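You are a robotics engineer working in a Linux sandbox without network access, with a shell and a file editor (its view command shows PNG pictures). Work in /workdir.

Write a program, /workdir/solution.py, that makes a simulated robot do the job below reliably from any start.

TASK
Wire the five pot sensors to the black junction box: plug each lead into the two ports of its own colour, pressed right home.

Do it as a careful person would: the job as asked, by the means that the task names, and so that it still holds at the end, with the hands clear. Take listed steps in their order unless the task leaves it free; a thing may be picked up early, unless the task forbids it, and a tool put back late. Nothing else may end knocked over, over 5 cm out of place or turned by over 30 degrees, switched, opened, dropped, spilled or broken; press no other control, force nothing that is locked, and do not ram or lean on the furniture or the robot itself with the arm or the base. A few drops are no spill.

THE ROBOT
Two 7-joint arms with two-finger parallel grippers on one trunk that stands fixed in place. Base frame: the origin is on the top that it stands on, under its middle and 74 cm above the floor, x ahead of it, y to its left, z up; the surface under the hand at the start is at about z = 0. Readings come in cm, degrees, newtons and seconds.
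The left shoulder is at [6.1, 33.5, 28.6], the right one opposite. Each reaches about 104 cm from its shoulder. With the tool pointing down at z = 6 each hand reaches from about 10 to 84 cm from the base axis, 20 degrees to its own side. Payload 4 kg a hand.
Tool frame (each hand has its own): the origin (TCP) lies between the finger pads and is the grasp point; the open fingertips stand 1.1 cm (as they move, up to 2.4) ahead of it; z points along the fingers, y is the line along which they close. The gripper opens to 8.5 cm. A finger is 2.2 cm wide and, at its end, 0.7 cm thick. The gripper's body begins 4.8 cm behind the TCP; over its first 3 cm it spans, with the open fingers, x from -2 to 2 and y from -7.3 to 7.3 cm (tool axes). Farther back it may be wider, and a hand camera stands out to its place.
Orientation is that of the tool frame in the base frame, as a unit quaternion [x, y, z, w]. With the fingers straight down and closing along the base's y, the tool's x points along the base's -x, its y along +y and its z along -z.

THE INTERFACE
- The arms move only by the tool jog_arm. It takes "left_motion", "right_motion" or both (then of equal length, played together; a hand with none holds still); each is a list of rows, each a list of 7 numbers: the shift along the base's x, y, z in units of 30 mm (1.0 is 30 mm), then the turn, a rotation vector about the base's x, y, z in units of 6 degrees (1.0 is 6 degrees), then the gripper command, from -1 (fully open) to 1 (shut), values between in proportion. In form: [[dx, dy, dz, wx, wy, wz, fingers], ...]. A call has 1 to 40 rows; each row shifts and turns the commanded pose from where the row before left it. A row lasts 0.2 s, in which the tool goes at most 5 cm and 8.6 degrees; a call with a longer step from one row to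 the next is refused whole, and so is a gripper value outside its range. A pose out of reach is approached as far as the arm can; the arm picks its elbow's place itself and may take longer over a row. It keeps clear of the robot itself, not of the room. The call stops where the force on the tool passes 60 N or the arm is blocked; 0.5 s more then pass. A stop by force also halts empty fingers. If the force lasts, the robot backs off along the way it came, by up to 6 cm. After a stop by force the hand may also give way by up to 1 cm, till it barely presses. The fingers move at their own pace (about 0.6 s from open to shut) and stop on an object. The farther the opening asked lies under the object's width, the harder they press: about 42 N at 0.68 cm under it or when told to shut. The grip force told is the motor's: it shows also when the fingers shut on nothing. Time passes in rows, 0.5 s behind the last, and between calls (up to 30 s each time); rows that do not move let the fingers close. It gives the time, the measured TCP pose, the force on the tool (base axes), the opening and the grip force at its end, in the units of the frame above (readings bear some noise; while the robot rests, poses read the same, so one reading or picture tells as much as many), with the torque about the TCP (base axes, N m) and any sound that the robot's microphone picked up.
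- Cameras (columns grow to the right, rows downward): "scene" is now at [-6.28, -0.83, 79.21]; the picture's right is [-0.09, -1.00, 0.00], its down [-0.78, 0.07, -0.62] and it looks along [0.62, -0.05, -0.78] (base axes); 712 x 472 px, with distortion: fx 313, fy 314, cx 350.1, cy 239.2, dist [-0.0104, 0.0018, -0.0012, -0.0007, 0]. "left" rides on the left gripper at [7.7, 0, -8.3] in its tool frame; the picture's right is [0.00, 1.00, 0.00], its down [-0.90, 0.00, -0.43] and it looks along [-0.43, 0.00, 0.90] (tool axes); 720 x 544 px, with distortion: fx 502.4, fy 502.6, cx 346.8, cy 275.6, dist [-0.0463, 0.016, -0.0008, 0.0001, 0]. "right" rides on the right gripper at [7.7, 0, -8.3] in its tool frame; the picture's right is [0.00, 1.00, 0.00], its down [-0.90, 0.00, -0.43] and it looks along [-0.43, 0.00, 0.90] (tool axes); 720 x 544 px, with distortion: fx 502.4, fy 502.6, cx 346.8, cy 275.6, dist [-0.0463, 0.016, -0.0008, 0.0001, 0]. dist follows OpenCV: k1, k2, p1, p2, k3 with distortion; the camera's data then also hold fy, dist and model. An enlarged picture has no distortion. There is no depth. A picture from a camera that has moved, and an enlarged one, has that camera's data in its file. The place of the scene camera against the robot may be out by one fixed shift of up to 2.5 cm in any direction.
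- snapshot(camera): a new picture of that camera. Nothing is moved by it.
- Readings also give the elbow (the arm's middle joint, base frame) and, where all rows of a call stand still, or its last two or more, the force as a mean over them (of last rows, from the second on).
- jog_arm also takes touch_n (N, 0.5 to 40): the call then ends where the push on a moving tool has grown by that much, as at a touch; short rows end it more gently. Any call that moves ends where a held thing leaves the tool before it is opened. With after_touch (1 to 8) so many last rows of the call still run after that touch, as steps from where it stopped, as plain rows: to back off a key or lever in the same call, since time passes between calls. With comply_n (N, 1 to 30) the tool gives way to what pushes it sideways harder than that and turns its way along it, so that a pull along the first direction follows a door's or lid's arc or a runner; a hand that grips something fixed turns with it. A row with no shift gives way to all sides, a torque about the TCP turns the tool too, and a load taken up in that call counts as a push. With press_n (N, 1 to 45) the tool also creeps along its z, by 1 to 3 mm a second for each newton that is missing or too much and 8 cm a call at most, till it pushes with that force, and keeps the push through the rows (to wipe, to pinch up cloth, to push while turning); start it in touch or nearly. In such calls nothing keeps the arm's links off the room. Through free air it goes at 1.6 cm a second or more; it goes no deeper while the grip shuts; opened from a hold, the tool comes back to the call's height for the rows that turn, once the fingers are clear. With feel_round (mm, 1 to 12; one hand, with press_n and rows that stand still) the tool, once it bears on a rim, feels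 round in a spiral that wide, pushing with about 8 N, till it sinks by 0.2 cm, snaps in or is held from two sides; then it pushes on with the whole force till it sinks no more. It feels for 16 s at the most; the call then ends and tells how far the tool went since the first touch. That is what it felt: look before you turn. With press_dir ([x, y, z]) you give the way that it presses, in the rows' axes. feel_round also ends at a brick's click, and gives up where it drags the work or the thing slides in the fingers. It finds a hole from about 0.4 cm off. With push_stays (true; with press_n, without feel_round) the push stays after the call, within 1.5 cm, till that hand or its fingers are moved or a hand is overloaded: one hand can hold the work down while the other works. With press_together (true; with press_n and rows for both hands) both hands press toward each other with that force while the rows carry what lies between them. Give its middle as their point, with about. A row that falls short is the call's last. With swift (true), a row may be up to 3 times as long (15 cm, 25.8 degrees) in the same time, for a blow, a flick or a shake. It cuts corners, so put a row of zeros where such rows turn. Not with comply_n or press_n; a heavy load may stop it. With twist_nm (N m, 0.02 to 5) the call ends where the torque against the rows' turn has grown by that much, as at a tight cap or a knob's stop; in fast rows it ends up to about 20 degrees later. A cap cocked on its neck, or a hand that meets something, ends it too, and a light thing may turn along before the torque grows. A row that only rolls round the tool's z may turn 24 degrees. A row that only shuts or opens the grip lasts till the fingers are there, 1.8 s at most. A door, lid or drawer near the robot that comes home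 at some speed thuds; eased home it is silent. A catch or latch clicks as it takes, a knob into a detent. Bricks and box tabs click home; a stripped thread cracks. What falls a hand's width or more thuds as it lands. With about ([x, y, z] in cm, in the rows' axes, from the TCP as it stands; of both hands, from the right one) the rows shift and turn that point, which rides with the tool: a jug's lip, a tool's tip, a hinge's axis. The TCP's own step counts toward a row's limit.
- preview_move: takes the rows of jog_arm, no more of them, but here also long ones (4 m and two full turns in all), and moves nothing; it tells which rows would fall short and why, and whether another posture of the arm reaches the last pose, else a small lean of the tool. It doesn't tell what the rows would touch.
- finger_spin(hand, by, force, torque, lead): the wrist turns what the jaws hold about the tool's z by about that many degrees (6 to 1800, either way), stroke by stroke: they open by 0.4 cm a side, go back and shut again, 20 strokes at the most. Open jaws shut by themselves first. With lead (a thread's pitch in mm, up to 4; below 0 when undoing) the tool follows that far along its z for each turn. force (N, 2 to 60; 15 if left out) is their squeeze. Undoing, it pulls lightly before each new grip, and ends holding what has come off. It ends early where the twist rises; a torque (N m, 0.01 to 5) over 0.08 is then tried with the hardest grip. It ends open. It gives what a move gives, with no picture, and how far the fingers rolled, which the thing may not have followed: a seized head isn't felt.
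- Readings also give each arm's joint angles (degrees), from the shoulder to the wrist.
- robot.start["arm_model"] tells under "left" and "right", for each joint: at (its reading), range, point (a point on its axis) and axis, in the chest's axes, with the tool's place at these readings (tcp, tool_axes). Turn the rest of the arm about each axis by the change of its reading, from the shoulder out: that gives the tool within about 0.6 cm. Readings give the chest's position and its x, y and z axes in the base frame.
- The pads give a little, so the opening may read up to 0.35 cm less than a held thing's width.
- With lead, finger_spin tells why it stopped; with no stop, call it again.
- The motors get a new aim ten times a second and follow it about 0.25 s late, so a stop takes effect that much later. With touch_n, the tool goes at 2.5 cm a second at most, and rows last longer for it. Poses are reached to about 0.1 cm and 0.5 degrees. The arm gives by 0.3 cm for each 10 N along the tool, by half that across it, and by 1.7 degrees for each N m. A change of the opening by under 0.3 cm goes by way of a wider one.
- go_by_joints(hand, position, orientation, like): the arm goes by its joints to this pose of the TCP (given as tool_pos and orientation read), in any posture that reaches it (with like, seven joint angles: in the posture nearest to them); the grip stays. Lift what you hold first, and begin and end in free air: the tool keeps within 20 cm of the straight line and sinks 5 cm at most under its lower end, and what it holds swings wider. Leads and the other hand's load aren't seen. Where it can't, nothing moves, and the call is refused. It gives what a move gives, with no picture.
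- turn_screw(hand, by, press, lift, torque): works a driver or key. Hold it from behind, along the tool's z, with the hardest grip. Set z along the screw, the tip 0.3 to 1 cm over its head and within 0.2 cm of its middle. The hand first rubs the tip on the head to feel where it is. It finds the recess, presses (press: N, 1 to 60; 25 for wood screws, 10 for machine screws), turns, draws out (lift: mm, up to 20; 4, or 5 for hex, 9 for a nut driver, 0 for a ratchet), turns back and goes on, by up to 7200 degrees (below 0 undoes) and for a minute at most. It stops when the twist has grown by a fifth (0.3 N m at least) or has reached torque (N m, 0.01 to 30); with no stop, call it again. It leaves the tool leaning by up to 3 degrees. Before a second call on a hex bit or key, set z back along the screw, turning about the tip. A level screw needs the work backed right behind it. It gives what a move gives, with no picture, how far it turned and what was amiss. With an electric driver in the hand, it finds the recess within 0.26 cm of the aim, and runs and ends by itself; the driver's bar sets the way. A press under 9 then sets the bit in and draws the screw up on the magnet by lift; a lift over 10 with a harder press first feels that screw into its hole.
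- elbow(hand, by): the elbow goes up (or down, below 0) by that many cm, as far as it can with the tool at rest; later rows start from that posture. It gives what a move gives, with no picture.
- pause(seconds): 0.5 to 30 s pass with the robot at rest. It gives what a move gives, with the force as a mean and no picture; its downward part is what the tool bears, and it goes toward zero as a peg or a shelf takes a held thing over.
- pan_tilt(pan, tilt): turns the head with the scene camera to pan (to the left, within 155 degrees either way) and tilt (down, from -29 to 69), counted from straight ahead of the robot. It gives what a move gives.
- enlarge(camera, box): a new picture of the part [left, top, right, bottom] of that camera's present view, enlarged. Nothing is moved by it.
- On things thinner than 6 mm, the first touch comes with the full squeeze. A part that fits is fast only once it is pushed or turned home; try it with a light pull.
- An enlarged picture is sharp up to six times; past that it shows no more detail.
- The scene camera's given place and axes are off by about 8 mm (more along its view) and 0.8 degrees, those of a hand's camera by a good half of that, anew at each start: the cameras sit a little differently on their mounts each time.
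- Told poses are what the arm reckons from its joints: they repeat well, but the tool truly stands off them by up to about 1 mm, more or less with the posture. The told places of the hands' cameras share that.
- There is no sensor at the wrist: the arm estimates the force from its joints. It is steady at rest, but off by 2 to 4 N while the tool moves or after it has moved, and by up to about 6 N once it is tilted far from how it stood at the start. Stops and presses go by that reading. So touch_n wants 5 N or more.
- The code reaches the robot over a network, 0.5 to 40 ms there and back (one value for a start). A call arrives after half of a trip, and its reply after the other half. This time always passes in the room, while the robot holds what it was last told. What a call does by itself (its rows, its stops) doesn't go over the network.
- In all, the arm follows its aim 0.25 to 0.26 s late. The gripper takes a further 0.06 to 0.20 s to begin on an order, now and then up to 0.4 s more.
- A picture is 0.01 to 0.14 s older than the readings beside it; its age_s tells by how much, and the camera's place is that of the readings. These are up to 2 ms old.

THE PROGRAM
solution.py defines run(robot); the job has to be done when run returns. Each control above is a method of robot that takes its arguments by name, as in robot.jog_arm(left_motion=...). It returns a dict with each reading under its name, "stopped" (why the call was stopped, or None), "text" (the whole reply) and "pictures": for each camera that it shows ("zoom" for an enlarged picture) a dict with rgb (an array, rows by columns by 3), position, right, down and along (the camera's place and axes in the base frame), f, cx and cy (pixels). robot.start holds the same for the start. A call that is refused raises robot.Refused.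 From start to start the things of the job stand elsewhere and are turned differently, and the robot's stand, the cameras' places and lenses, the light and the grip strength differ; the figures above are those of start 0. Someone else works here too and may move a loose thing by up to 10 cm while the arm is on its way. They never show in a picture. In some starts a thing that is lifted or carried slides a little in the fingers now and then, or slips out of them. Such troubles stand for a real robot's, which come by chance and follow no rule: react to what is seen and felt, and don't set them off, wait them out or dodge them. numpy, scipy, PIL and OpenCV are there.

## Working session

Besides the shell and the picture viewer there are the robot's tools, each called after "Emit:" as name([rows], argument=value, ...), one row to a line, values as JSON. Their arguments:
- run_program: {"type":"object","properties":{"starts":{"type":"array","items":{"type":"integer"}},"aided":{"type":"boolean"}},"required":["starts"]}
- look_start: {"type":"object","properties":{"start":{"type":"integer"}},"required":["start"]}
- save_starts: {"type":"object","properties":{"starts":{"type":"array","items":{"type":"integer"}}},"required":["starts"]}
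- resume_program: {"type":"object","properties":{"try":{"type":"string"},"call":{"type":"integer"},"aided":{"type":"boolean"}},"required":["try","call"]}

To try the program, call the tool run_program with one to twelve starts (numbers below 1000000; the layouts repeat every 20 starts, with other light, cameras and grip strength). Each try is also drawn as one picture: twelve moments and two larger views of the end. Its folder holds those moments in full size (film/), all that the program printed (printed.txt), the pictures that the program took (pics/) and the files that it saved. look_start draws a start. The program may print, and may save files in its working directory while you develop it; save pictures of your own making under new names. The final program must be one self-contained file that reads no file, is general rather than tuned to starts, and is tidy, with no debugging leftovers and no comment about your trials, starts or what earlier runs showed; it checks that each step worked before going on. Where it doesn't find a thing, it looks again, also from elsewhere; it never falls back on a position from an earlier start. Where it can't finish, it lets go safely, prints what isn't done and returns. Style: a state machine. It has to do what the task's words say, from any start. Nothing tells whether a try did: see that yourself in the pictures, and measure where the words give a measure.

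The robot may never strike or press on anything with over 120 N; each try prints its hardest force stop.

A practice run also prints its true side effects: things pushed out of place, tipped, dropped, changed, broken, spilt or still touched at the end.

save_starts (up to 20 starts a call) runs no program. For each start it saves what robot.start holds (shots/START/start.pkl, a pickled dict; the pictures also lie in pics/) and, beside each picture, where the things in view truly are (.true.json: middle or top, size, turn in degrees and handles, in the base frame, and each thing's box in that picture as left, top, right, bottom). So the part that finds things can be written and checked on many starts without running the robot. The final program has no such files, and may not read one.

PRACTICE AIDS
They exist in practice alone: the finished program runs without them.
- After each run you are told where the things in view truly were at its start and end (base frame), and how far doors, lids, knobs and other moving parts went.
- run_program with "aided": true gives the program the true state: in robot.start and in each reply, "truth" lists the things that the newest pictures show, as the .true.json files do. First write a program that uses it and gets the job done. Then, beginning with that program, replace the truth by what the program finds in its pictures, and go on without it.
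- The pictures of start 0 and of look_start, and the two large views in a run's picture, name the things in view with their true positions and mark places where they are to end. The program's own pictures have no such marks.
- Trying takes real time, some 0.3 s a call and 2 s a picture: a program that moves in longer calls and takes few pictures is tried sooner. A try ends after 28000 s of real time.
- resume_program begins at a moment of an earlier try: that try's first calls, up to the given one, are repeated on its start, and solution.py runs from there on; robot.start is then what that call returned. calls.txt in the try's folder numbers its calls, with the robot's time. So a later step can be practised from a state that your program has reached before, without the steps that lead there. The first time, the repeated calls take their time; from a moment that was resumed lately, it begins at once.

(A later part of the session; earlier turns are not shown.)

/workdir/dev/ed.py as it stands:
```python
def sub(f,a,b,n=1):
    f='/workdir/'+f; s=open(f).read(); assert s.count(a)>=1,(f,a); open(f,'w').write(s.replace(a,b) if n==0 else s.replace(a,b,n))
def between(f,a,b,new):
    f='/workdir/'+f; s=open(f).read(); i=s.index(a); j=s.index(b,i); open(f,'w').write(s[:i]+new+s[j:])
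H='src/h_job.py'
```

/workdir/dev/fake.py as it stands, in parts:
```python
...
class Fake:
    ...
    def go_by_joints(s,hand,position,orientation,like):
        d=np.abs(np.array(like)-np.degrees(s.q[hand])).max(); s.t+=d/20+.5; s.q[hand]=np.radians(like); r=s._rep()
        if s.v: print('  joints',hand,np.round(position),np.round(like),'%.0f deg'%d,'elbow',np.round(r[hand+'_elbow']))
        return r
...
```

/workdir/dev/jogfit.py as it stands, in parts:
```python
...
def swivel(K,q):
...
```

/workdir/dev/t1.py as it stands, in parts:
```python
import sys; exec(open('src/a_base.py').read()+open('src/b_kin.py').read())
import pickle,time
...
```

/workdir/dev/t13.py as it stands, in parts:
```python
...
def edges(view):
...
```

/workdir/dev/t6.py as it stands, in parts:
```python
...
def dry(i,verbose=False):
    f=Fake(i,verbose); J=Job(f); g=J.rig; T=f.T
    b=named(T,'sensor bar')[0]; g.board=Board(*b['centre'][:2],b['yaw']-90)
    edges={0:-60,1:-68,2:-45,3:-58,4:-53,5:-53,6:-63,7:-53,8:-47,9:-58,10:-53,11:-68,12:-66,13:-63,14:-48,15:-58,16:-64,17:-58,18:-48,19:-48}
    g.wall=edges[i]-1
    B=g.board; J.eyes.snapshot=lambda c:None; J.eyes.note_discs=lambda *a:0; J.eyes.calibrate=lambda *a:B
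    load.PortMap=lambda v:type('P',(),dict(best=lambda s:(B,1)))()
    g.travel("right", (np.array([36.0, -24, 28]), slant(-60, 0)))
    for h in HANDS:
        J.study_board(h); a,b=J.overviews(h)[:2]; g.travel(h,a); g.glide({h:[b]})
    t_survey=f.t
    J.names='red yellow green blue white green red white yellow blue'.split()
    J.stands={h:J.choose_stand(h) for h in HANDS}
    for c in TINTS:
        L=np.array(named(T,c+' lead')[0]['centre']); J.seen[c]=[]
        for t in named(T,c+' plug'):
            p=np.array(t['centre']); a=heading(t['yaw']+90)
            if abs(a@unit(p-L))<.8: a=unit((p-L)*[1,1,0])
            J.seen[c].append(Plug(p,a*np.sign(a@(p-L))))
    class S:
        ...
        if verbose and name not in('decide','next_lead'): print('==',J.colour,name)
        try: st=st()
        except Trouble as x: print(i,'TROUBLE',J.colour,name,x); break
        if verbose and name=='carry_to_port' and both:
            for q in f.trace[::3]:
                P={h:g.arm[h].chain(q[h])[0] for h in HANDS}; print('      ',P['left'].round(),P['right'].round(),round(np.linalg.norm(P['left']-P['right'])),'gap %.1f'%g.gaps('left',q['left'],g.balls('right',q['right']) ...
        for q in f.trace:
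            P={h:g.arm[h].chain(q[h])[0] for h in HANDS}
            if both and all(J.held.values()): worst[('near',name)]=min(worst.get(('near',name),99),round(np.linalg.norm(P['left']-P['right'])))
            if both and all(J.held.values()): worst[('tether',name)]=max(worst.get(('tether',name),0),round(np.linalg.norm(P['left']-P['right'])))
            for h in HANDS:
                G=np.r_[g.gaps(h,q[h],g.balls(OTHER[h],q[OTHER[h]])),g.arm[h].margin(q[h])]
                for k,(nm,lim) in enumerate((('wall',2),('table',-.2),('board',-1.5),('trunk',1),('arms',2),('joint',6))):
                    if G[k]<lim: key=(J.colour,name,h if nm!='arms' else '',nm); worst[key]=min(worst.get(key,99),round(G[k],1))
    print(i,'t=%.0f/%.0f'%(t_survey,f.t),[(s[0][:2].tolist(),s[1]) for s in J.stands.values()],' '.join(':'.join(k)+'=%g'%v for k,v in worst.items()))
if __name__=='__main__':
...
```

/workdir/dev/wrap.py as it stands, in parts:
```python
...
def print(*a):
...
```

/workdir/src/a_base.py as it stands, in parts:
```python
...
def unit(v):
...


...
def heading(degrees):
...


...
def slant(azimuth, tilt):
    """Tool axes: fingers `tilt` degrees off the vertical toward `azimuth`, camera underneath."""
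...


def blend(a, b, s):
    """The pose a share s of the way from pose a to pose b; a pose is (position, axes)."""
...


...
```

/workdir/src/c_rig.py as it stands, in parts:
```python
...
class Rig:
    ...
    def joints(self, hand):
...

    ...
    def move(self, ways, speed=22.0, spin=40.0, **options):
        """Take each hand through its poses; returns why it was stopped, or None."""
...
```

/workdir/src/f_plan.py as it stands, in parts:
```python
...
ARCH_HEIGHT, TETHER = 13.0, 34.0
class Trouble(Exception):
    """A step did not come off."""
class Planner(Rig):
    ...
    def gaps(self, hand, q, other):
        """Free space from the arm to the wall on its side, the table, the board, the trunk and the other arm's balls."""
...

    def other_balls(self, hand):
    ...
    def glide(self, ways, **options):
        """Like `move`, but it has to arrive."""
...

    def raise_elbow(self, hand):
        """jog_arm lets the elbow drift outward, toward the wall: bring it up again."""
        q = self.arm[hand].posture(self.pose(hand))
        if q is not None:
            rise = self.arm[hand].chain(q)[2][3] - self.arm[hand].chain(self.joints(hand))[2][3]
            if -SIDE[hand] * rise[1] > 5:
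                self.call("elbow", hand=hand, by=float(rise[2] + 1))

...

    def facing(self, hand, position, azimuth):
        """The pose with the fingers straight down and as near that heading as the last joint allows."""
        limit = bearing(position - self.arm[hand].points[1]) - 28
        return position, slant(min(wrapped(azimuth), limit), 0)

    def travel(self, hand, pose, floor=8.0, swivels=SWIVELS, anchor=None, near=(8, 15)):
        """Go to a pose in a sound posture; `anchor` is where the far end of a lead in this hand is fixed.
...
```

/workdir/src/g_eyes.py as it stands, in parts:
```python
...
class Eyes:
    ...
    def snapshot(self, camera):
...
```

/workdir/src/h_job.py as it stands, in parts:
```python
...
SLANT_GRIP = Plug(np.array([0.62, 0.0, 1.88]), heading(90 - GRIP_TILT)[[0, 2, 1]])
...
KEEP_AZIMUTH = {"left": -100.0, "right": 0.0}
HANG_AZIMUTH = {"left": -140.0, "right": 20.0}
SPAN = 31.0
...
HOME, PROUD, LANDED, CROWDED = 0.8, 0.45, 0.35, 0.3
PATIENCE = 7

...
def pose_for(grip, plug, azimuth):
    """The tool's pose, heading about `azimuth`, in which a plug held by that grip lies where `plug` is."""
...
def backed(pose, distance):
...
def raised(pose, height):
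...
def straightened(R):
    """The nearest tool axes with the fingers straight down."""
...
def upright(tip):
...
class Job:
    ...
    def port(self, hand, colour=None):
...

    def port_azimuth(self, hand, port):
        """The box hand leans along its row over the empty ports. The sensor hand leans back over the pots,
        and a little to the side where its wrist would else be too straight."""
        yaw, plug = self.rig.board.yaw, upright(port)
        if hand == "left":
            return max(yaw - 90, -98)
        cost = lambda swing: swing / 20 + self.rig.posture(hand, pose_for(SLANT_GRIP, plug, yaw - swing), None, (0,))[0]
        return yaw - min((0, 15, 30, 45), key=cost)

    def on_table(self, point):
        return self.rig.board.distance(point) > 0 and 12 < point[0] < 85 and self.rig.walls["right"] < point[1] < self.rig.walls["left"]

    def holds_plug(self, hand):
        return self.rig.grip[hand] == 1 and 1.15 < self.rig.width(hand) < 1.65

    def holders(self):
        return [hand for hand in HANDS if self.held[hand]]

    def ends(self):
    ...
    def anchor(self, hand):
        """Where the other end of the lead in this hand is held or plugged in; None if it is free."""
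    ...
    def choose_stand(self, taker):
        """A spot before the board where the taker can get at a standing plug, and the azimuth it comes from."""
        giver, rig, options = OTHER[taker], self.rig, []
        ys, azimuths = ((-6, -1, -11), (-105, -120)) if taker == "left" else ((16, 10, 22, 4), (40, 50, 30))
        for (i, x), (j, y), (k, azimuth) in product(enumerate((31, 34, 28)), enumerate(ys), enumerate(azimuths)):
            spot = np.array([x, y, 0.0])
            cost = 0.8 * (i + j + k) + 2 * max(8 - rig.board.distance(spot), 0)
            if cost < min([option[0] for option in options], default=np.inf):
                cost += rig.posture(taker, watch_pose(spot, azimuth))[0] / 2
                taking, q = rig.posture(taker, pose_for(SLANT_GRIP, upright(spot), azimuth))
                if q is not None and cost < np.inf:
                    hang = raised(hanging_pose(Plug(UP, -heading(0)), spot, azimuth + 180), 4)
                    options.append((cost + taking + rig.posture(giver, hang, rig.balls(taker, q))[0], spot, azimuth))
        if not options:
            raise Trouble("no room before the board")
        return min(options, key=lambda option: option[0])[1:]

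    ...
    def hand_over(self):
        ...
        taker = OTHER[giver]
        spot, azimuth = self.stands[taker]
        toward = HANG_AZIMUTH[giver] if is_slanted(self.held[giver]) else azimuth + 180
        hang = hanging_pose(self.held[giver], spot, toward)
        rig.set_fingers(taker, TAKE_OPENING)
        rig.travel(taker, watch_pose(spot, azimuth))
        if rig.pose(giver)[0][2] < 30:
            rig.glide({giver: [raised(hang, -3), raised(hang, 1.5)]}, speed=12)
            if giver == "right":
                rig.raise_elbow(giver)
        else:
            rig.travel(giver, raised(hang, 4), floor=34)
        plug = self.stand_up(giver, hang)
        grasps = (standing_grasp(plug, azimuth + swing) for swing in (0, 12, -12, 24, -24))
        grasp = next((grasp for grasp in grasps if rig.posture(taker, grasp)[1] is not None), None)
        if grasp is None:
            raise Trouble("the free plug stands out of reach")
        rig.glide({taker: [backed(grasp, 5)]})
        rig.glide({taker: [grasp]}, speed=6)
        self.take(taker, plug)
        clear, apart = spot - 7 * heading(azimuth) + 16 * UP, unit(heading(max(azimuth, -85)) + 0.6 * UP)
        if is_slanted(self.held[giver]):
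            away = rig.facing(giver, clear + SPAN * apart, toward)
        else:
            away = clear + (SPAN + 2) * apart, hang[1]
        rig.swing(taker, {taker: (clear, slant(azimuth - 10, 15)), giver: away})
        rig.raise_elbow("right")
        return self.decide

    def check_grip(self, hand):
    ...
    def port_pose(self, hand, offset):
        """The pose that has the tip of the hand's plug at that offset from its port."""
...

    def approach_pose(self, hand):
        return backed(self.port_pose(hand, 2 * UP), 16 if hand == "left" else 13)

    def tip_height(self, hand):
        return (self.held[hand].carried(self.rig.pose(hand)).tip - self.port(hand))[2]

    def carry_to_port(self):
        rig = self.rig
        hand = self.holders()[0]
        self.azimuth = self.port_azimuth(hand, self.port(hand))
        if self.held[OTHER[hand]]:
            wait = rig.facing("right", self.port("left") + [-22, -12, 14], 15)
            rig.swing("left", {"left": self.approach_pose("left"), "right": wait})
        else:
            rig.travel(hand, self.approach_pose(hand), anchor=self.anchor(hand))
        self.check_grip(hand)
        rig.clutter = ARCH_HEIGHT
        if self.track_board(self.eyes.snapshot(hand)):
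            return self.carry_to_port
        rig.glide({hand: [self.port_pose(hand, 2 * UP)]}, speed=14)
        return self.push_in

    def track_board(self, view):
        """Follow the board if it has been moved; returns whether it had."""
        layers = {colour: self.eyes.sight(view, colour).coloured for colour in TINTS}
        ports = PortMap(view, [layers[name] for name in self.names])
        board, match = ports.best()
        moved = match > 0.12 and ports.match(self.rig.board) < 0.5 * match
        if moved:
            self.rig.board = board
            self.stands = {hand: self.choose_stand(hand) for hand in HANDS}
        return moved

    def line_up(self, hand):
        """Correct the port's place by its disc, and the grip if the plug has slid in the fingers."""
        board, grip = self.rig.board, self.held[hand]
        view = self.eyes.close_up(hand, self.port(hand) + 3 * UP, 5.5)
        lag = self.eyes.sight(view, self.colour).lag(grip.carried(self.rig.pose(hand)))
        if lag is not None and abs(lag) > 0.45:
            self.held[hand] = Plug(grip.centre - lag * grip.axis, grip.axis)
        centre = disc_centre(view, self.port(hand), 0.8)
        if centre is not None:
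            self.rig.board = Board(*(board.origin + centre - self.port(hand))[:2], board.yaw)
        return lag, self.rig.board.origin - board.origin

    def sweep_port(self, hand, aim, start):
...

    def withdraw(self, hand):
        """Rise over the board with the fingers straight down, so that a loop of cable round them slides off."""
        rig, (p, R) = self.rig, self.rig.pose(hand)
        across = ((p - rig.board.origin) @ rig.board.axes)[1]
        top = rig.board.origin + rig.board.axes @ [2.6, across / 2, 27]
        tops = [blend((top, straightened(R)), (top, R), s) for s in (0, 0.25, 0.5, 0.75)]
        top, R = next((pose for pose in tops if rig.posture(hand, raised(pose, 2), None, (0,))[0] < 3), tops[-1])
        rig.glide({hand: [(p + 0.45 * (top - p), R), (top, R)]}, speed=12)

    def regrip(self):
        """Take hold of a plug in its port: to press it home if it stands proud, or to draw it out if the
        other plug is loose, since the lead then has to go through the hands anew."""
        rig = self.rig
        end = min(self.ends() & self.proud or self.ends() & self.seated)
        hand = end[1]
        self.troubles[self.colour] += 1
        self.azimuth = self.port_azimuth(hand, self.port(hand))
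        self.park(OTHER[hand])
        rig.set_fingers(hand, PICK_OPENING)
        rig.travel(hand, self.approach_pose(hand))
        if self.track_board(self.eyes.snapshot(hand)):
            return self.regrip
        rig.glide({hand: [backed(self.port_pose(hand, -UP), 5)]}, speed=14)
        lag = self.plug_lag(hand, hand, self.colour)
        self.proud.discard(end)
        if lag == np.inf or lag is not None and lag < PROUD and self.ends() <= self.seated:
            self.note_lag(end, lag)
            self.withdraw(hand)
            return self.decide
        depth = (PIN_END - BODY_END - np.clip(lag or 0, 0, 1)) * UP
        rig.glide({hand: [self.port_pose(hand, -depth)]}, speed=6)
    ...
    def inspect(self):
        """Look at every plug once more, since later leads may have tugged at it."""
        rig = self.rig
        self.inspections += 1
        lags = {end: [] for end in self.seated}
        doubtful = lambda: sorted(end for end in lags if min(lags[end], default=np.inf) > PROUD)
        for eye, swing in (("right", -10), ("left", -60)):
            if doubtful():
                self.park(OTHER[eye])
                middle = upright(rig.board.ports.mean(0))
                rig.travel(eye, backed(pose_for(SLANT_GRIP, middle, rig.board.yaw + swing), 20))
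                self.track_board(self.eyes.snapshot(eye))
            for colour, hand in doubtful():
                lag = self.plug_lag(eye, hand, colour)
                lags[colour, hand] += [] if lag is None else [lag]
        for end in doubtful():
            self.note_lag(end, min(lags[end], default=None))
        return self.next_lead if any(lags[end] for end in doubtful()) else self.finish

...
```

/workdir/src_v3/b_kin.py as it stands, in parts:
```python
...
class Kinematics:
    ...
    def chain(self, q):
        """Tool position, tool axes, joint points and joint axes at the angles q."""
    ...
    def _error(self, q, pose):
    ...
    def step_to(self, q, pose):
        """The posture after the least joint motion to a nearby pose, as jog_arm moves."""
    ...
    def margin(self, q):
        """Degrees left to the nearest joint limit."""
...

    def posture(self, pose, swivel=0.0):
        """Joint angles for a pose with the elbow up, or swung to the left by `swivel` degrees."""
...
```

View /workdir/view/a.png

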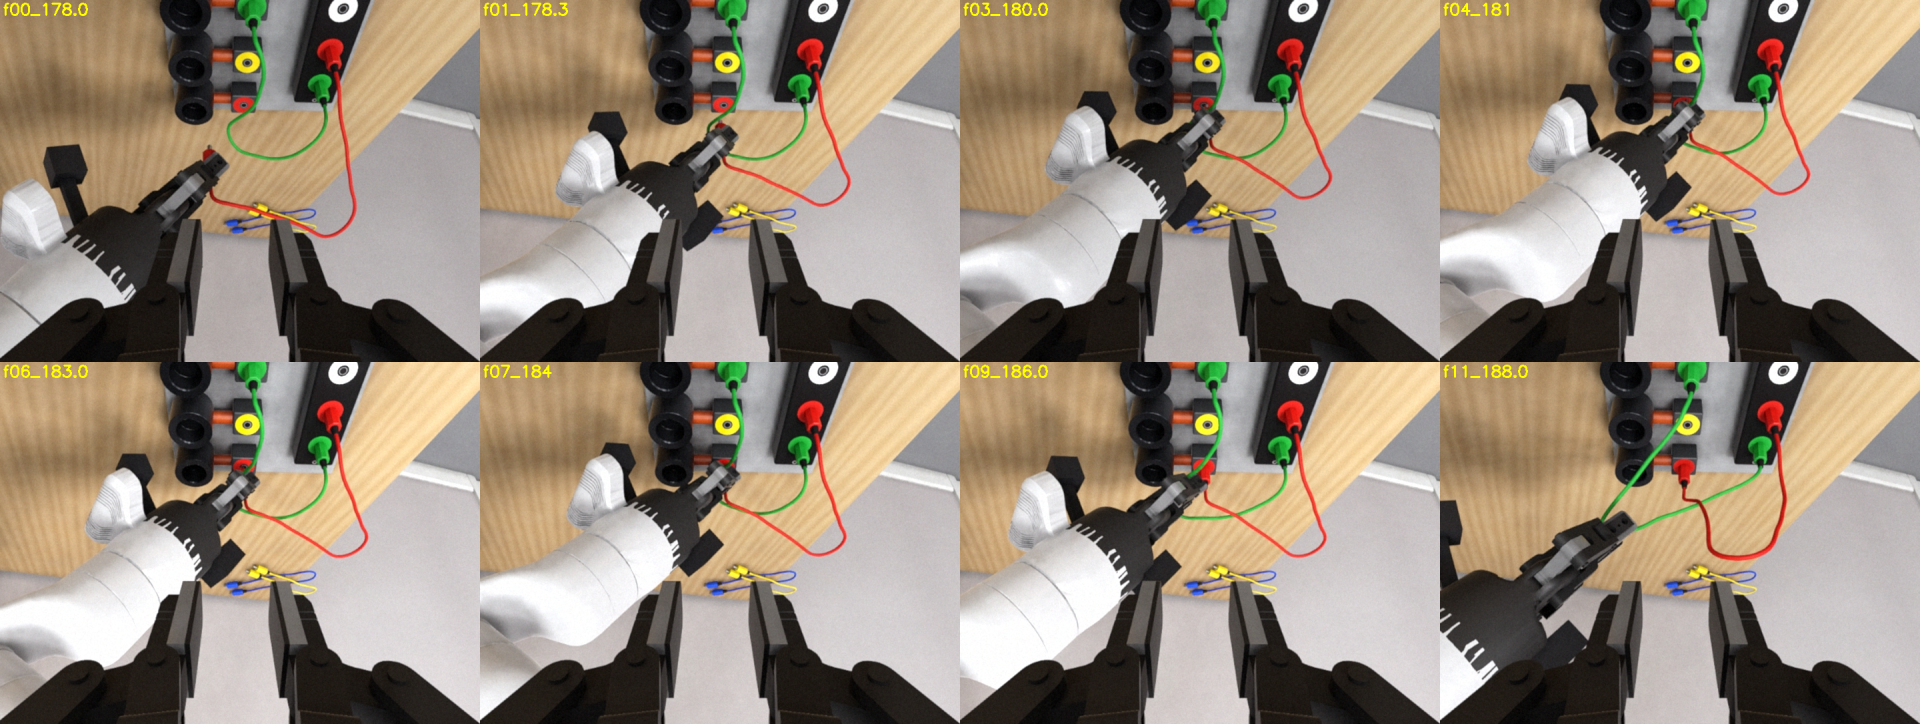

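```bash
cd /workdir; cp -r src src_v4
cd dev; python - <<'E'
from ed import *
sub('src/b_kin.py','''    def posture(self, pose, swivel=0.0):''','''    def swivel(self, q):
        """Degrees by which the elbow is swung to the left of its highest place."""
        shoulder, elbow, wrist = self.chain(q)[2][[1, 3, 5]]
        line = unit(wrist - shoulder)
        up = unit(UP - line * line[2])
        return float(np.degrees(np.arctan2((elbow - shoulder) @ np.cross(up, line), (elbow - shoulder) @ up)))

    def swivelling(self, q, side):
        """Postures a small step apart that swing the elbow to that side with the tool at rest."""
        pose = self.chain(q)[:2]
        for _ in range(80):
            step = 0.06 * np.linalg.svd(self._error(q, pose)[1])[2][-1]
            q = self.step_to(max(q + step, q - step, key=lambda q: side * self.swivel(q)), pose)
            if q is None:
                return
            yield q

    def posture(self, pose, swivel=0.0):''')
between('src/f_plan.py','    def raise_elbow','    def facing','''    def tuck_elbow(self, hand, inward=0.0):
        """jog_arm lets the elbow drift outward, toward the wall: swing it back to that many degrees inward."""
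        arm, pose, other, way = self.arm[hand], self.pose(hand), self.other_balls(hand), []
        least = min(8, arm.margin(self.joints(hand)))
        for q in arm.swivelling(self.joints(hand), -SIDE[hand]):
            if -SIDE[hand] * arm.swivel(q) > inward or arm.margin(q) < least or self.gaps(hand, q, other)[3:].min() < 4:
                break
            way.append(q)
        for q in way[:2:-10][::-1]:
            stopped = self.go_by_joints(hand, pose, q)
            if stopped:
                raise Trouble(f"the {hand} elbow was stopped: {stopped}")

    def swing(self, pivot, *goals, speed=18.0):
        """Take both hands through their goals, one on arcs round the other, so that a lead between them stays
        stretched: a slack one would hook over a gripper."""
        other, ways = OTHER[pivot], {hand: [] for hand in HANDS}
        for start, goal in zip(({hand: self.pose(hand) for hand in HANDS}, *goals), goals):
            first, last = (poses[other][0] - poses[pivot][0] for poses in (start, goal))
            for s in np.linspace(0, 1, 7)[1:]:
                span = (1 - s) * np.linalg.norm(first) + s * np.linalg.norm(last)
                chord = span * unit((1 - s) * unit(first) + s * unit(last))
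                ways[pivot].append(blend(start[pivot], goal[pivot], s))
                ways[other].append((ways[pivot][-1][0] + chord, blend(start[other], goal[other], s)[1]))
        self.glide(ways, speed=speed)

''')
sub('src/f_plan.py','points[1]) - 28','points[1]) - 38')
sub(H,'"right": 20.0}','"right": -10.0}')
sub(H,'''            if giver == "right":
                rig.raise_elbow(giver)
''','''            if giver == "right":
                rig.tuck_elbow(giver, 12)
''')
sub(H,'''        rig.raise_elbow("right")
''','''        rig.tuck_elbow("right")
''')
between(H,'    def port_azimuth','    def on_table','''    def port_azimuth(self, hand, port):
        """The box hand leans along its row over the empty ports, and out beyond the board as far as it can.
        The sensor hand leans back over the pots, and a little to the side where its wrist would else be too straight."""
        rig, yaw = self.rig, self.rig.board.yaw

        def cost(azimuth):
            poses = (pose_for(SLANT_GRIP, upright(port + offset), azimuth) for offset in (0, self.gate(hand, azimuth)))
            return max(rig.posture(hand, pose, None, (0,))[0] for pose in poses)

        first, step = (max(yaw - 120, -118), 10) if hand == "left" else (yaw, -15)
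        return first + step * min(range(4), key=lambda k: 0.75 * k + cost(first + step * k))

    def gate(self, hand, azimuth):
        """From a port to the place, low and outside the board, by which the hand comes and goes: it then pushes
        the arches of earlier leads ahead of it, where from above it would come down into their loops."""
        return 10 * unit(SIDE[hand] * heading(self.rig.board.yaw) - heading(azimuth)) + 3.5 * UP

''')
between(H,'    def approach_pose','    def tip_height','''    def gate_pose(self, hand):
        return self.port_pose(hand, self.gate(hand, self.azimuth))

    def lookout(self, hand):
        """The pose, clear of the arches, from which the hand looks at the board and goes down to its gate."""
        board = self.rig.board
        if hand == "right":
            return raised(self.gate_pose(hand), 11)
        return board.origin + board.axes @ [9, 19, 31], slant(max(board.yaw - 90, -100), 20)

    def following(self, pose, offset):
        """Goals for both hands: the left at that pose, the right with the lead's other plug a span away."""
        return {"left": pose, "right": self.rig.facing("right", pose[0] + (SPAN - 2) * unit(offset), 15)}

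''')
between(H,'    def carry_to_port','    def track_board','''    def carry_to_port(self):
        rig = self.rig
        hand, both = self.holders()[0], all(self.held.values())
        self.azimuth = self.port_azimuth(hand, self.port(hand))
        here, lookout = rig.pose(hand), self.lookout(hand)
        if both:
            p, R = blend(here, lookout, 0.3)
            rig.swing(hand, self.following((np.r_[p[:2], lookout[0][2]], R), (-3, -9, 1)), self.following(lookout, (-7, -7, 1)))
        else:
            rig.travel(hand, lookout, anchor=self.anchor(hand))
        self.check_grip(hand)
        rig.clutter = ARCH_HEIGHT
        if self.track_board(self.eyes.snapshot(hand)):
            return self.carry_to_port
        gate, over = self.gate_pose(hand), self.port_pose(hand, 2 * UP)
        if both:
            rig.swing(hand, self.following(gate, (-8, -5, 4)), self.following(over, (-8, -4.5, 3.5)), speed=14)
        else:
            rig.glide({hand: [gate, over]}, speed=14)
        return self.push_in

''')
sub(H,'''        return lag, self.rig.board.origin - board.origin
''','')
between(H,'    def withdraw','    def regrip','''    def withdraw(self, hand):
        """Leave the board by the gate. A pull tells that a loop of cable has caught on the hand: then go back
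        and try over the board, with the fingers straight down so that the loop slides off."""
        rig, (p, R) = self.rig, self.rig.pose(hand)
        gate = np.r_[self.gate_pose(hand)[0][:2], p[2]], R
        ways = [[gate, blend(gate, self.lookout(hand), 1 if hand == "right" else 0.7)]]
        across = ((p - rig.board.origin) @ rig.board.axes)[1]
        for place in ([2.6, across / 2], [2.6 - 7 * SIDE[hand], across], [2.6, across - 9], [2.6, across + 9]):
            top = rig.board.origin + rig.board.axes @ [*place, 27]
            tops = (blend((top, straightened(R)), (top, R), s) for s in (0, 0.25, 0.5, 0.75))
            ways += [[(np.r_[top[:2], p[2] + 4], axes), (top, axes)] for top, axes in tops
                     if rig.posture(hand, (top, axes), None, (0,))[0] < 3][:1]
        for way in ways:
            if not rig.move({hand: way}, speed=3, spin=10, touch_n=PULL):
                return
            rig.glide({hand: [(p, R)]}, speed=8)
        raise Trouble(f"a lead has caught on the {hand} hand")

''')
sub(H,'PATIENCE = 7','PULL, PATIENCE = 8, 7')
sub(H,'''        rig.travel(hand, self.approach_pose(hand))
        if self.track_board(self.eyes.snapshot(hand)):
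            return self.regrip
        rig.glide({hand: [backed(self.port_pose(hand, -UP), 5)]}, speed=14)''','''        rig.travel(hand, self.lookout(hand))
        if self.track_board(self.eyes.snapshot(hand)):
            return self.regrip
        rig.glide({hand: [self.gate_pose(hand), backed(self.port_pose(hand, -UP), 5)]}, speed=14)''')
sub(H,'rig.board.yaw + swing), 20))','rig.board.yaw + swing), 25))')
sub('dev/t6.py','''    edges={0:-60,1:-68,2:-45,3:-58,4:-53,5:-53,6:-63,7:-53,8:-47,9:-58,10:-53,11:-68,12:-66,13:-63,14:-48,15:-58,16:-64,17:-58,18:-48,19:-48}
    g.wall=edges[i]-1
''','''    edge=-48.2-5*[k for k,l in enumerate(((2,8,14,18,19),(4,5,7,10),(0,3,9,15,17),(6,13),(1,11,12,16))) if i in l][0]
    g.walls={hand: SIDE[hand] * max(SIDE[hand] * g.board.origin[1] + 58, 43) for hand in HANDS}
''')
sub('dev/t6.py','best=lambda s:(B,1)','best=lambda s,near=None:(B,1)')
sub('dev/t6.py','''    t_survey=f.t
''','''    t_survey=f.t; g.walls=dict(right=edge-1,left=edge+124.5)
''')
sub('dev/fake.py','''        d=np.abs(np.array(like)-np.degrees(s.q[hand])).max(); s.t''','''        a,b=s.k[hand].chain(s.q[hand])[0],s.k[hand].chain(np.radians(like))[0]
        if np.linalg.norm(a-b)<.3: s.dev=max(getattr(s,'dev',0),np.linalg.norm(s.k[hand].chain((s.q[hand]+np.radians(like))/2)[0]-a))
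        d=np.abs(np.array(like)-np.degrees(s.q[hand])).max(); s.t''')
sub('dev/t6.py',"print(i,'t=%.0f/%.0f'%(t_survey,f.t),[(s[0][:2].tolist(),s[1]) for s in J.stands.values()],","print(i,'t=%.0f/%.0f dev %.1f'%(t_survey,f.t,getattr(f,'dev',0)),[round(J.port_azimuth('left',p)-B.yaw) for p in B.ports[5:]],")
sub('dev/t6.py',"(('wall',2),","(('wall',4),")
E
time python t6.py 2>&1 | cut -c1-420 | sort -n | uniq -c | head -60
```

```text
      1 0 t=55/772 dev 0.8 [-110, -120, -120, -120, -120] near:carry_to_port=29 tether:carry_to_port=31 near:push_in=29 tether:push_in=31
      1 1 t=57/786 dev 0.8 [-100, -100, -100, -100, -90] green:lay_down:right:joint=-36.7 near:carry_to_port=29 tether:carry_to_port=31 near:push_in=29 tether:push_in=31
      1 2 t=63/783 dev 0.5 [-120, -120, -120, -120, -120] near:carry_to_port=29 tether:carry_to_port=31 near:push_in=29 tether:push_in=31 red:hand_over:right:wall=-5.9 white:hand_over:right:wall=-5.9 blue:pick_up:right:wall=1.3
      1 3 t=56/770 dev 0.8 [-110, -110, -110, -110, -100] near:carry_to_port=29 tether:carry_to_port=31 near:push_in=29 tether:push_in=31 blue:pick_up:right:wall=2.2
      1 4 t=61/777 dev 0.8 [-119, -119, -119, -119, -119] near:carry_to_port=29 tether:carry_to_port=31 near:push_in=29 tether:push_in=31 red:hand_over:right:wall=-0.8 white:pick_up:left:wall=3.1 white:hand_over:right:wall=-0.9 blue:pick_up:right:wall=1.4
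      1 5 t=61/777 dev 0.5 [-120, -120, -120, -120, -120] near:carry_to_port=29 tether:carry_to_port=31 near:push_in=29 tether:push_in=31 red:hand_over:right:wall=-0.9 white:pick_up:left:wall=1.6 white:hand_over:right:wall=-0.9 blue:pick_up:right:wall=1.2
      1 6 t=54/771 dev 0.8 [-110, -120, -120, -120, -120] near:carry_to_port=29 tether:carry_to_port=31 near:push_in=29 tether:push_in=31 white:pick_up:left:wall=3.5
      1 7 t=60/776 dev 0.5 [-120, -120, -120, -120, -120] near:carry_to_port=29 tether:carry_to_port=31 near:push_in=29 tether:push_in=31 red:hand_over:right:wall=-1 white:hand_over:right:wall=-0.9
      1 8 t=66/781 dev 0.8 [-120, -120, -120, -120, -120] near:carry_to_port=29 tether:carry_to_port=31 near:push_in=29 tether:push_in=31 red:hand_over:right:wall=-6 white:hand_over:right:wall=-6 blue:pick_up:right:wall=2.3
      1 9 t=58/773 dev 0.4 [-102, -102, -102, -102, -102] green:pick_up:right:wall=1.8 near:carry_to_port=29 tether:carry_to_port=31 near:push_in=29 tether:push_in=31 red:carry_to_port:right:joint=-15 white:carry_to_port:right:joint=-15 white:push_in:right:joint=1.2 white:let_go:right:joint=1.2
      1 10 t=61/780 dev 0.5 [-120, -120, -120, -120, -120] near:carry_to_port=29 tether:carry_to_port=31 near:push_in=29 tether:push_in=31 red:hand_over:right:wall=-0.9 white:pick_up:left:wall=2.6 white:hand_over:right:wall=-0.9
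      1 11 t=56/774 dev 0.4 [-94, -94, -94, -94, -84] green:pick_up:right:joint=5.6 green:hand_over:right:joint=5.6 near:carry_to_port=29 tether:carry_to_port=31 near:push_in=29 tether:push_in=31 red:carry_to_port:right:joint=-5.5 white:pick_up:left:wall=3.1 white:carry_to_port:right:joint=-5.5 blue:pick_up:right:wall=2.7
      1 12 t=57/773 dev 0.8 [-114, -114, -114, -114, -114] near:carry_to_port=29 tether:carry_to_port=31 near:push_in=29 tether:push_in=31 red:pick_up:left:wall=2.2
      1 13 t=63/784 dev 0.8 [-95, -95, -95, -95, -95] green:pick_up:right:wall=1.6 near:carry_to_port=29 tether:carry_to_port=31 near:push_in=29 tether:push_in=31 blue:pick_up:right:wall=1.7
      1 14 t=66/793 dev 0.8 [-120, -120, -120, -120, -120] near:carry_to_port=29 tether:carry_to_port=31 near:push_in=29 tether:push_in=31 red:hand_over:right:wall=-5.8 white:hand_over:right:wall=-5.8 blue:pick_up:right:wall=3.6
      1 15 t=55/771 dev 0.5 [-109, -109, -109, -109, -109] near:carry_to_port=29 tether:carry_to_port=31 near:push_in=29 tether:push_in=31
      1 16 t=64/790 dev 0.8 [-106, -116, -116, -116, -116] near:carry_to_port=29 tether:carry_to_port=31 near:push_in=29 tether:push_in=31
      1 17 t=67/787 dev 0.8 [-116, -116, -116, -116, -116] near:carry_to_port=29 tether:carry_to_port=31 near:push_in=29 tether:push_in=31 blue:pick_up:right:wall=1.6
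      1 18 t=65/786 dev 0.8 [-120, -120, -120, -120, -120] green:pick_up:right:joint=5.9 green:hand_over:right:joint=5.9 near:carry_to_port=29 tether:carry_to_port=31 near:push_in=29 tether:push_in=31 red:hand_over:right:wall=-5.9 white:pick_up:left:wall=3.6 white:hand_over:right:wall=-5.9
      1 19 t=66/790 dev 0.8 [-120, -120, -120, -120, -120] near:carry_to_port=29 tether:carry_to_port=31 near:push_in=29 tether:push_in=31 red:hand_over:right:wall=-5.8 white:pick_up:left:wall=2.9 white:hand_over:right:wall=-5.8 blue:pick_up:right:wall=2.4
real	1m5.047s
user	2m7.644s
sys	0m0.206s
```

```bash
cd /workdir/dev; python t6.py 2 | awk '/== red pick_up/,/== red push_in/' | grep -v "^       " | grep -E "right|==" | cut -c1-130; python t6.py 9 | awk '/== red carry/,/== white pick/' | grep -v "^       " | grep -E "right|==" | cut -c1-130 | head -12;  python t6.py 1 | awk '/== green pick/,/== green carry/' | grep -E "right|==" | cut -c1-130 | head -22
```

```text
== red pick_up
== red hand_over
  jog right [41. 15. 23.] [72. 34.  2. 85. 40. 55. 88.] elbow [ 14. -11.  63.]
  joints right [24. 10. 13.] [ 57.  28. -29. 123.  81.  33.  68.] 41 deg elbow [ 17. -17.  66.]
  jog right [31.  8. 11.] [ 52.  31. -23. 129. 112.  30.  46.] elbow [ 20. -16.  65.]
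  jog right [28. 14.  8.] [ 59.  38. -23. 121. 105.  34.  47.] elbow [ 20. -11.  62.]
  jog right [31. 16.  4.] [ 58.  46. -22. 118. 113.  35.  43.] elbow [22. -8. 58.]
  jog right [31. 16.  4.] [ 58.  46. -22. 118. 113.  35.  43.] elbow [22. -8. 58.]
  jog right [26. 12. 16.] [ 47.  31. -37. 103.  41.  48. 104.] elbow [ 21. -18.  65.]
  joints right [26. 12. 16.] [ 58.  28. -21. 104.  31.  43. 113.] 16 deg elbow [ 17. -17.  66.]
  joints right [26. 12. 16.] [ 73.  26.   1. 104.  15.  39. 127.] 22 deg elbow [ 12. -15.  66.]
== red lay_down
  jog right [ 34. -26.  17.] [ 31.   9.  20. 127.  -4.  45. 148.] elbow [ 12. -30.  70.]
  jog right [ 34. -26.  14.] [ 30.  13.  19. 130.  -7.  39. 151.] elbow [ 14. -29.  70.]
== red hand_over
  jog right [27. -5. 38.] [ 57.   4.   4.  89.  -0.  86. 117.] elbow [  8. -31.  71.]
  joints right [27. -5. 38.] [ 73.   4.  22.  90.  -2.  86. 119.] 18 deg elbow [  8. -30.  71.]
  joints right [27. -5. 38.] [ 96.   4.  47.  90.  -3.  87. 121.] 25 deg elbow [  6. -29.  70.]
  joints right [27. -5. 38.] [117.   7.  73.  91.  -7.  87. 127.] 26 deg elbow [  4. -27.  70.]
  jog right [27. -5. 37.] [116.   8.  73.  92.  -7.  86. 127.] elbow [  4. -27.  70.]
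  jog right [27. -5. 35.] [116.   8.  73.  94.  -8.  83. 128.] elbow [  4. -27.  70.]
  jog right [ 25. -13.  34.] [120. -15.  58. 106.  13.  82. 105.] elbow [ 12. -41.  69.]
  jog right [ 25. -13.  34.] [120. -15.  58. 106.  13.  82. 105.] elbow [ 12. -41.  69.]
  jog right [ 35. -26.  32.] [114. -26.  72. 106.  25.  83. 110.] elbow [ 14. -49.  67.]
  joints right [ 35. -26.  32.] [109. -20.  75. 106.  20.  80. 118.] 8 deg elbow [ 11. -46.  68.]
  joints right [ 35. -26.  32.] [ 89.  -7.  70. 106.   7.  76. 136.] 20 deg elbow [  7. -37.  70.]
  joints right [ 35. -26.  32.] [ 64.  -3.  49. 106.   2.  76. 141.] 25 deg elbow [  6. -35.  71.]
  joints right [ 35. -26.  32.] [ 39.  -1.  25. 106.   1.  76. 143.] 25 deg elbow [  6. -34.  71.]
  joints right [ 35. -26.  32.] [ 15.  -1.   1. 105.   0.  76. 143.] 25 deg elbow [  6. -34.  71.]
== red carry_to_port
  jog right [36. 17. 34.] [ 53.  42. -18.  40.  12.  99. 131.] elbow [ 24. -11.  60.]
  jog right [38.  2. 20.] [ 35.  28. -19.  91.  10.  63. 134.] elbow [ 23. -22.  66.]
== red push_in
== red carry_to_port
  jog right [44. -2. 34.] [190. -29. 133.  71.  21.  88. 128.] elbow [ 26. -28.  66.]
  jog right [ 32. -17.  20.] [165. -10. 131. 120.  10.  53. 135.] elbow [ 13. -33.  70.]
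== red push_in
== red let_go
== red carry_to_port
  joints right [35. -7. 23.] [ 73.  14.   5. 119.  44.  53.  66.] 127 deg elbow [  9. -23.  69.]
  jog right [44. -9. 10.] [ 65.  33.  15. 124.  67.  26.  50.] elbow [ 16. -13.  64.]
== red push_in
  jog right [44. -8.  9.] [ 65.  35.  15. 122.  68.  26.  48.] elbow [ 17. -11.  63.]
  jog right [44. -8.  8.] [ 66.  37.  17. 123.  71.  24.  44.] elbow [ 17. -10.  62.]
  jog right [44. -9.  8.] [ 67.  37.  18. 124.  73.  23.  42.] elbow [ 16. -10.  62.]
== green pick_up
  jog right [ 38. -46.  34.] [-24.  -5.   4. 108.  -7.  65.  31.] elbow [  2. -32.  70.]
  joints right [ 40. -51.  23.] [-37.  19.   1. 101. -14.  67. -60.] 91 deg elbow [ 17. -42.  68.]
  jog right [ 40. -51.   9.] [-38.  32.  -1. 112. -18.  43. -53.] elbow [ 23. -47.  64.]
  jog right [ 40. -51.   3.] [-40.  40.  -2. 114. -21.  34. -49.] elbow [ 26. -51.  61.]
  jog right [ 40. -51.   3.] [-40.  40.  -2. 114. -21.  34. -49.] elbow [ 26. -51.  61.]
  jog right [ 33. -51.  44.] [-41.   6.   5.  79. -13. 103. -61.] elbow [  9. -36.  70.]
== green hand_over
  joints right [ 29. -13.  43.] [142.   7. 114.  86.  -7.  97.  46.] 183 deg elbow [  2. -28.  70.]
  jog right [ 29. -13.  40.] [142.   8. 114.  92.  -7.  91.  47.] elbow [  2. -28.  70.]
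  jog right [ 29. -13.  38.] [142.   8. 114.  95.  -7.  88.  47.] elbow [  2. -28.  70.]
  jog right [ 28. -16.  38.] [145.  13. 125.  99. -10.  89.  57.] elbow [ -1. -26.  69.]
  jog right [ 28. -16.  38.] [145.  13. 125.  99. -10.  89.  57.] elbow [ -1. -26.  69.]
  jog right [ 35. -27.  33.] [141.   4. 137. 105.  -3.  78.  72.] elbow [  5. -30.  71.]
== green lay_down
  jog right [31.  7. 13.] [207. -40. 135.  97.  33.  57.   1.] elbow [ 29. -19.  61.]
  jog right [31.  7.  3.] [212. -49. 142. 101.  42.  44.  -6.] elbow [ 32. -15.  56.]
  jog right [31.  7.  3.] [212. -49. 142. 101.  42.  44.  -6.] elbow [ 32. -15.  56.]
  jog right [31.  3. 17.] [200. -34. 131. 101.  29.  59.   5.] elbow [ 27. -24.  64.]
== green hand_over
  joints right [ 33. -24.  28.] [120.   9. 114. 114.  -9.  70.  82.] 80 deg elbow [  4. -26.  70.]
  joints right [24. 10. 22.] [ 83.  14.   5. 117.  36.  30. 113.] 108 deg elbow [  8. -23.  69.]
```

```bash
cd /workdir/dev; python - <<'E'
from ed import *
sub(H,'((-6, -1, -11), (-105, -120))','((6, 1, -4), (-105, -120))')
sub(H,'rig.tuck_elbow(giver, 12)','rig.tuck_elbow(giver)')
sub('dev/t6.py',"[round(J.port_azimuth('left',p)-B.yaw) for p in B.ports[5:]],","[(s[0][:2].tolist(),s[1]) for s in J.stands.values()],")
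sub('dev/t6.py',"if both and all(J.held.values()): worst[('near',name)]","if 0: worst[('near',name)]")
sub('dev/t6.py',"if both and all(J.held.values()): worst[('tether',name)]","if both and all(J.held.values()) and np.linalg.norm(P['left']-P['right'])>33.4: worst[('tether',name)]")
sub('dev/t6.py',"if G[k]<lim:","if G[k]<(1 if name=='pick_up' and nm=='wall' else lim):")
E
python t6.py 2>&1 | cut -c1-420 | sort -n | uniq -c | head -60; python t6.py 2 | awk '/== green hand_over/,/== red push_in/' | grep -v "^       " | cut -c1-130 | uniq | awk 'NR<34 || /right/ || /==/'
```

```text
      1 0 t=55/749 dev 0.4 [([31.0, 6.0], -120), ([31.0, 16.0], 40)] 
      1 1 t=57/752 dev 0.4 [([31.0, 6.0], -120), ([31.0, 16.0], 40)] green:lay_down:left:wall=3.4 green:hand_over:left:wall=3.7 yellow:lay_down:left:wall=3.4 yellow:hand_over:left:wall=3.7 blue:lay_down:left:wall=3.4 blue:hand_over:left:wall=3.7
      1 2 t=63/752 dev 0.4 [([31.0, 6.0], -120), ([31.0, 16.0], 40)] 
      1 3 t=56/747 dev 0.4 [([31.0, 6.0], -120), ([31.0, 16.0], 40)] 
      1 4 t=61/751 dev 0.4 [([31.0, 6.0], -120), ([31.0, 16.0], 40)] 
      1 5 t=61/753 dev 0.4 [([31.0, 1.0], -105), ([31.0, 16.0], 40)] 
      1 6 t=54/747 dev 0.4 [([31.0, 6.0], -120), ([31.0, 16.0], 40)] 
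      1 7 t=60/753 dev 0.4 [([31.0, 1.0], -120), ([31.0, 16.0], 40)] 
      1 8 t=66/775 dev 0.5 [([31.0, -4.0], -105), ([31.0, 10.0], 40)] green:hand_over:right:wall=-4.2 yellow:hand_over:right:wall=-4.2 blue:hand_over:right:wall=-4.2
      1 9 t=58/748 dev 0.4 [([31.0, 6.0], -120), ([31.0, 16.0], 40)] 
      1 10 t=61/754 dev 0.4 [([31.0, 1.0], -105), ([31.0, 16.0], 40)] 
      1 11 t=56/748 dev 0.4 [([31.0, 6.0], -120), ([31.0, 16.0], 40)] green:pick_up:right:joint=5.6 green:hand_over:right:joint=5.6 green:lay_down:left:wall=3.4 green:hand_over:left:wall=3.7 yellow:lay_down:left:wall=3.4 yellow:hand_over:left:wall=3.7 blue:lay_down:left:wall=3.4 blue:hand_over:left:wall=3.7
      1 12 t=57/751 dev 0.4 [([31.0, 6.0], -120), ([31.0, 16.0], 40)] green:lay_down:left:wall=3.4 green:hand_over:left:wall=3.7 yellow:lay_down:left:wall=3.4 yellow:hand_over:left:wall=3.7 blue:lay_down:left:wall=3.4 blue:hand_over:left:wall=3.7
      1 13 t=63/754 dev 0.4 [([31.0, 6.0], -120), ([31.0, 16.0], 40)] 
      1 14 t=66/764 dev 0.4 [([31.0, 1.0], -105), ([31.0, 16.0], 40)] 
      1 15 t=55/747 dev 0.4 [([31.0, 6.0], -120), ([31.0, 16.0], 40)] 
      1 16 t=64/759 dev 0.4 [([31.0, 6.0], -120), ([31.0, 16.0], 40)] green:lay_down:left:wall=3.4 green:hand_over:left:wall=3.7 yellow:lay_down:left:wall=3.4 yellow:hand_over:left:wall=3.7 blue:lay_down:left:wall=3.4 blue:hand_over:left:wall=3.7
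      1 17 t=67/766 dev 0.4 [([31.0, -4.0], -105), ([31.0, 16.0], 40)] 
      1 18 t=65/763 dev 0.4 [([34.0, -4.0], -105), ([31.0, 16.0], 40)] green:pick_up:right:joint=5.9 green:hand_over:right:joint=5.9
      1 19 t=66/764 dev 0.4 [([34.0, -4.0], -105), ([31.0, 16.0], 40)] 
== green hand_over
  jog left [38. 58. 34.] [-43.   5.   5.  97. -12.  68.  51.] elbow [ 8. 36. 70.]
  joints left [36. 14. 13.] [ 10.  28.   2. 117. -37.  53. -41.] 92 deg elbow [26. 30. 66.]
  joints right [27. -1. 44.] [60. 10.  4. 71. -1. 99.  4.] 88 deg elbow [ 10. -27.  70.]
  jog right [27. -1. 41.] [60. 10.  4. 78. -1. 93.  4.] elbow [ 10. -27.  70.]
  jog right [27. -1. 39.] [60. 10.  4. 80. -1. 90.  4.] elbow [ 10. -27.  70.]
  jog right [26. -3. 39.] [60.  6.  4. 86. -0. 89.  4.] elbow [  9. -30.  70.]
  jog left [39.  7. 11.] [ 12.  37.  -2. 109. -42.  53. -42.] elbow [31. 28. 62.]
  jog left [33.  9.  8.] [ 10.  36.  -5. 122. -47.  44. -33.] elbow [30. 29. 63.]
  jog left [31.  6.  4.] [ 11.  42.  -9. 123. -55.  35. -27.] elbow [34. 28. 60.]
  jog left [34. 12. 16.] [ 30.  20.   8. 115. -22.  52. -58.] elbow [19. 26. 68.]
  jog right [ 37. -16.  33.] [43.  6. 17. 96. -2. 78. 34.] elbow [ 10. -30.  70.]
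== green lay_down
  jog left [34. 42. 17.] [  8.  10.  30. 126.  -7.  46. -59.] elbow [13. 33. 70.]
  jog right [31. 13. 13.] [64. 39.  4. 85. -3. 56. 26.] elbow [18. -9. 61.]
  jog left [34. 42. 14.] [  6.  14.  29. 129. -11.  39. -55.] elbow [16. 32. 69.]
  jog right [31. 13.  3.] [63. 48.  3. 89. -4. 43. 27.] elbow [21. -5. 57.]
  jog right [31.  9. 17.] [62. 32.  4. 90. -3. 58. 28.] elbow [ 17. -13.  64.]
== green hand_over
  joints right [24. 10. 13.] [ 57.  28. -29. 123.  81.  33.  68.] 83 deg elbow [ 17. -17.  66.]
  jog left [34. 19. 38.] [ 36.   0.   9.  94.  -0.  86. -66.] elbow [ 7. 33. 71.]
  jog left [34. 19. 37.] [ 36.   0.   9.  95.  -0.  85. -66.] elbow [ 7. 33. 71.]
  jog left [34. 19. 35.] [ 35.   1.   9.  97.  -0.  82. -66.] elbow [ 7. 33. 71.]
  jog left [40. 24. 34.] [ 28.   6.  15.  93.  -2.  81. -53.] elbow [10. 31. 70.]
  jog right [31.  8. 11.] [ 52.  31. -23. 129. 112.  30.  46.] elbow [ 20. -16.  65.]
  jog right [28. 14.  8.] [ 59.  38. -23. 121. 105.  34.  47.] elbow [ 20. -11.  62.]
  jog right [31. 16.  4.] [ 58.  46. -22. 118. 113.  35.  43.] elbow [22. -8. 58.]
  jog left [46. 29. 32.] [ 21.  13.  19.  90.  -4.  78. -41.] elbow [15. 30. 70.]
  jog right [26. 12. 16.] [ 48.  31. -36. 103.  41.  47. 105.] elbow [ 21. -18.  65.]
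  joints right [26. 12. 16.] [ 57.  28. -22. 104.  31.  43. 112.] 13 deg elbow [ 17. -17.  66.]
  joints right [26. 12. 16.] [ 72.  26.  -0. 104.  16.  39. 126.] 22 deg elbow [ 12. -15.  66.]
== green carry_to_port
  jog left [57. 38. 31.] [  1.  29.  31.  74. -34.  86. -73.] elbow [27. 33. 65.]
  jog right [36. 17. 34.] [ 59.  41.   1.  41.  -1.  98. 137.] elbow [ 21. -10.  60.]
  jog right [39. -3. 20.] [ 45.  24.   3.  96.  -1.  60. 144.] elbow [ 19. -21.  67.]
== green push_in
== green let_go
== green carry_to_port
  joints right [41. 15. 23.] [72. 34.  2. 85. 40. 55. 88.] 56 deg elbow [ 14. -11.  63.]
  jog right [51. 17. 10.] [64. 50.  4. 80. 44. 41. 87.] elbow [21. -4. 56.]
== green push_in
  jog right [51. 17.  9.] [64. 52.  4. 78. 44. 41. 87.] elbow [21. -3. 55.]
  jog right [51. 17.  8.] [65. 53.  5. 79. 44. 40. 85.] elbow [21. -3. 54.]
  jog right [51. 17.  8.] [65. 52.  6. 81. 45. 39. 85.] elbow [21. -3. 54.]
== green let_go
  jog right [51. 17.  8.] [65. 52.  6. 81. 45. 39. 85.] elbow [21. -3. 54.]
  jog right [48. 17. 12.] [67. 47.  4. 83. 44. 43. 85.] elbow [19. -5. 57.]
  jog right [41. 15. 23.] [72. 34.  2. 85. 40. 55. 88.] elbow [ 14. -11.  63.]
== red pick_up
== red hand_over
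  jog right [41. 15. 23.] [72. 34.  2. 85. 40. 55. 88.] elbow [ 14. -11.  63.]
  joints right [24. 10. 13.] [ 57.  28. -29. 123.  81.  33.  68.] 41 deg elbow [ 17. -17.  66.]
  jog right [31.  8. 11.] [ 52.  31. -23. 129. 112.  30.  46.] elbow [ 20. -16.  65.]
  jog right [28. 14.  8.] [ 59.  38. -23. 121. 105.  34.  47.] elbow [ 20. -11.  62.]
  jog right [31. 16.  4.] [ 58.  46. -22. 118. 113.  35.  43.] elbow [22. -8. 58.]
  jog right [26. 12. 16.] [ 47.  31. -37. 103.  41.  48. 104.] elbow [ 21. -18.  65.]
  joints right [26. 12. 16.] [ 58.  28. -21. 104.  31.  43. 113.] 16 deg elbow [ 17. -17.  66.]
  joints right [26. 12. 16.] [ 73.  26.   1. 104.  15.  39. 127.] 22 deg elbow [ 12. -15.  66.]
== red lay_down
  jog right [ 34. -20.  17.] [ 36.  11.  13. 123.  -3.  46. 147.] elbow [ 13. -29.  70.]
  jog right [ 34. -20.  14.] [ 35.  15.  12. 126.  -5.  40. 148.] elbow [ 15. -27.  69.]
== red hand_over
  jog right [27.  7. 38.] [ 64.  18.   3.  71.  -1.  90. 109.] elbow [ 12. -21.  68.]
  jog right [27.  7. 37.] [ 64.  18.   3.  73.  -1.  89. 109.] elbow [ 12. -21.  68.]
  jog right [27.  7. 35.] [ 64.  19.   3.  75.  -1.  86. 109.] elbow [ 12. -21.  68.]
  jog right [23. -0. 34.] [ 65.   8.   2.  91.  -0.  81. 108.] elbow [  9. -28.  70.]
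  jog right [ 37. -14.  32.] [ 45.   7.  17.  97.  -2.  76. 142.] elbow [ 10. -30.  70.]
== red carry_to_port
  jog right [36. 17. 34.] [ 61.  41.   6.  41.  -4.  98. 138.] elbow [20. -9. 60.]
  jog right [38.  2. 20.] [ 52.  27.   7.  91.  -3.  62. 146.] elbow [ 18. -18.  66.]
== red push_in
```

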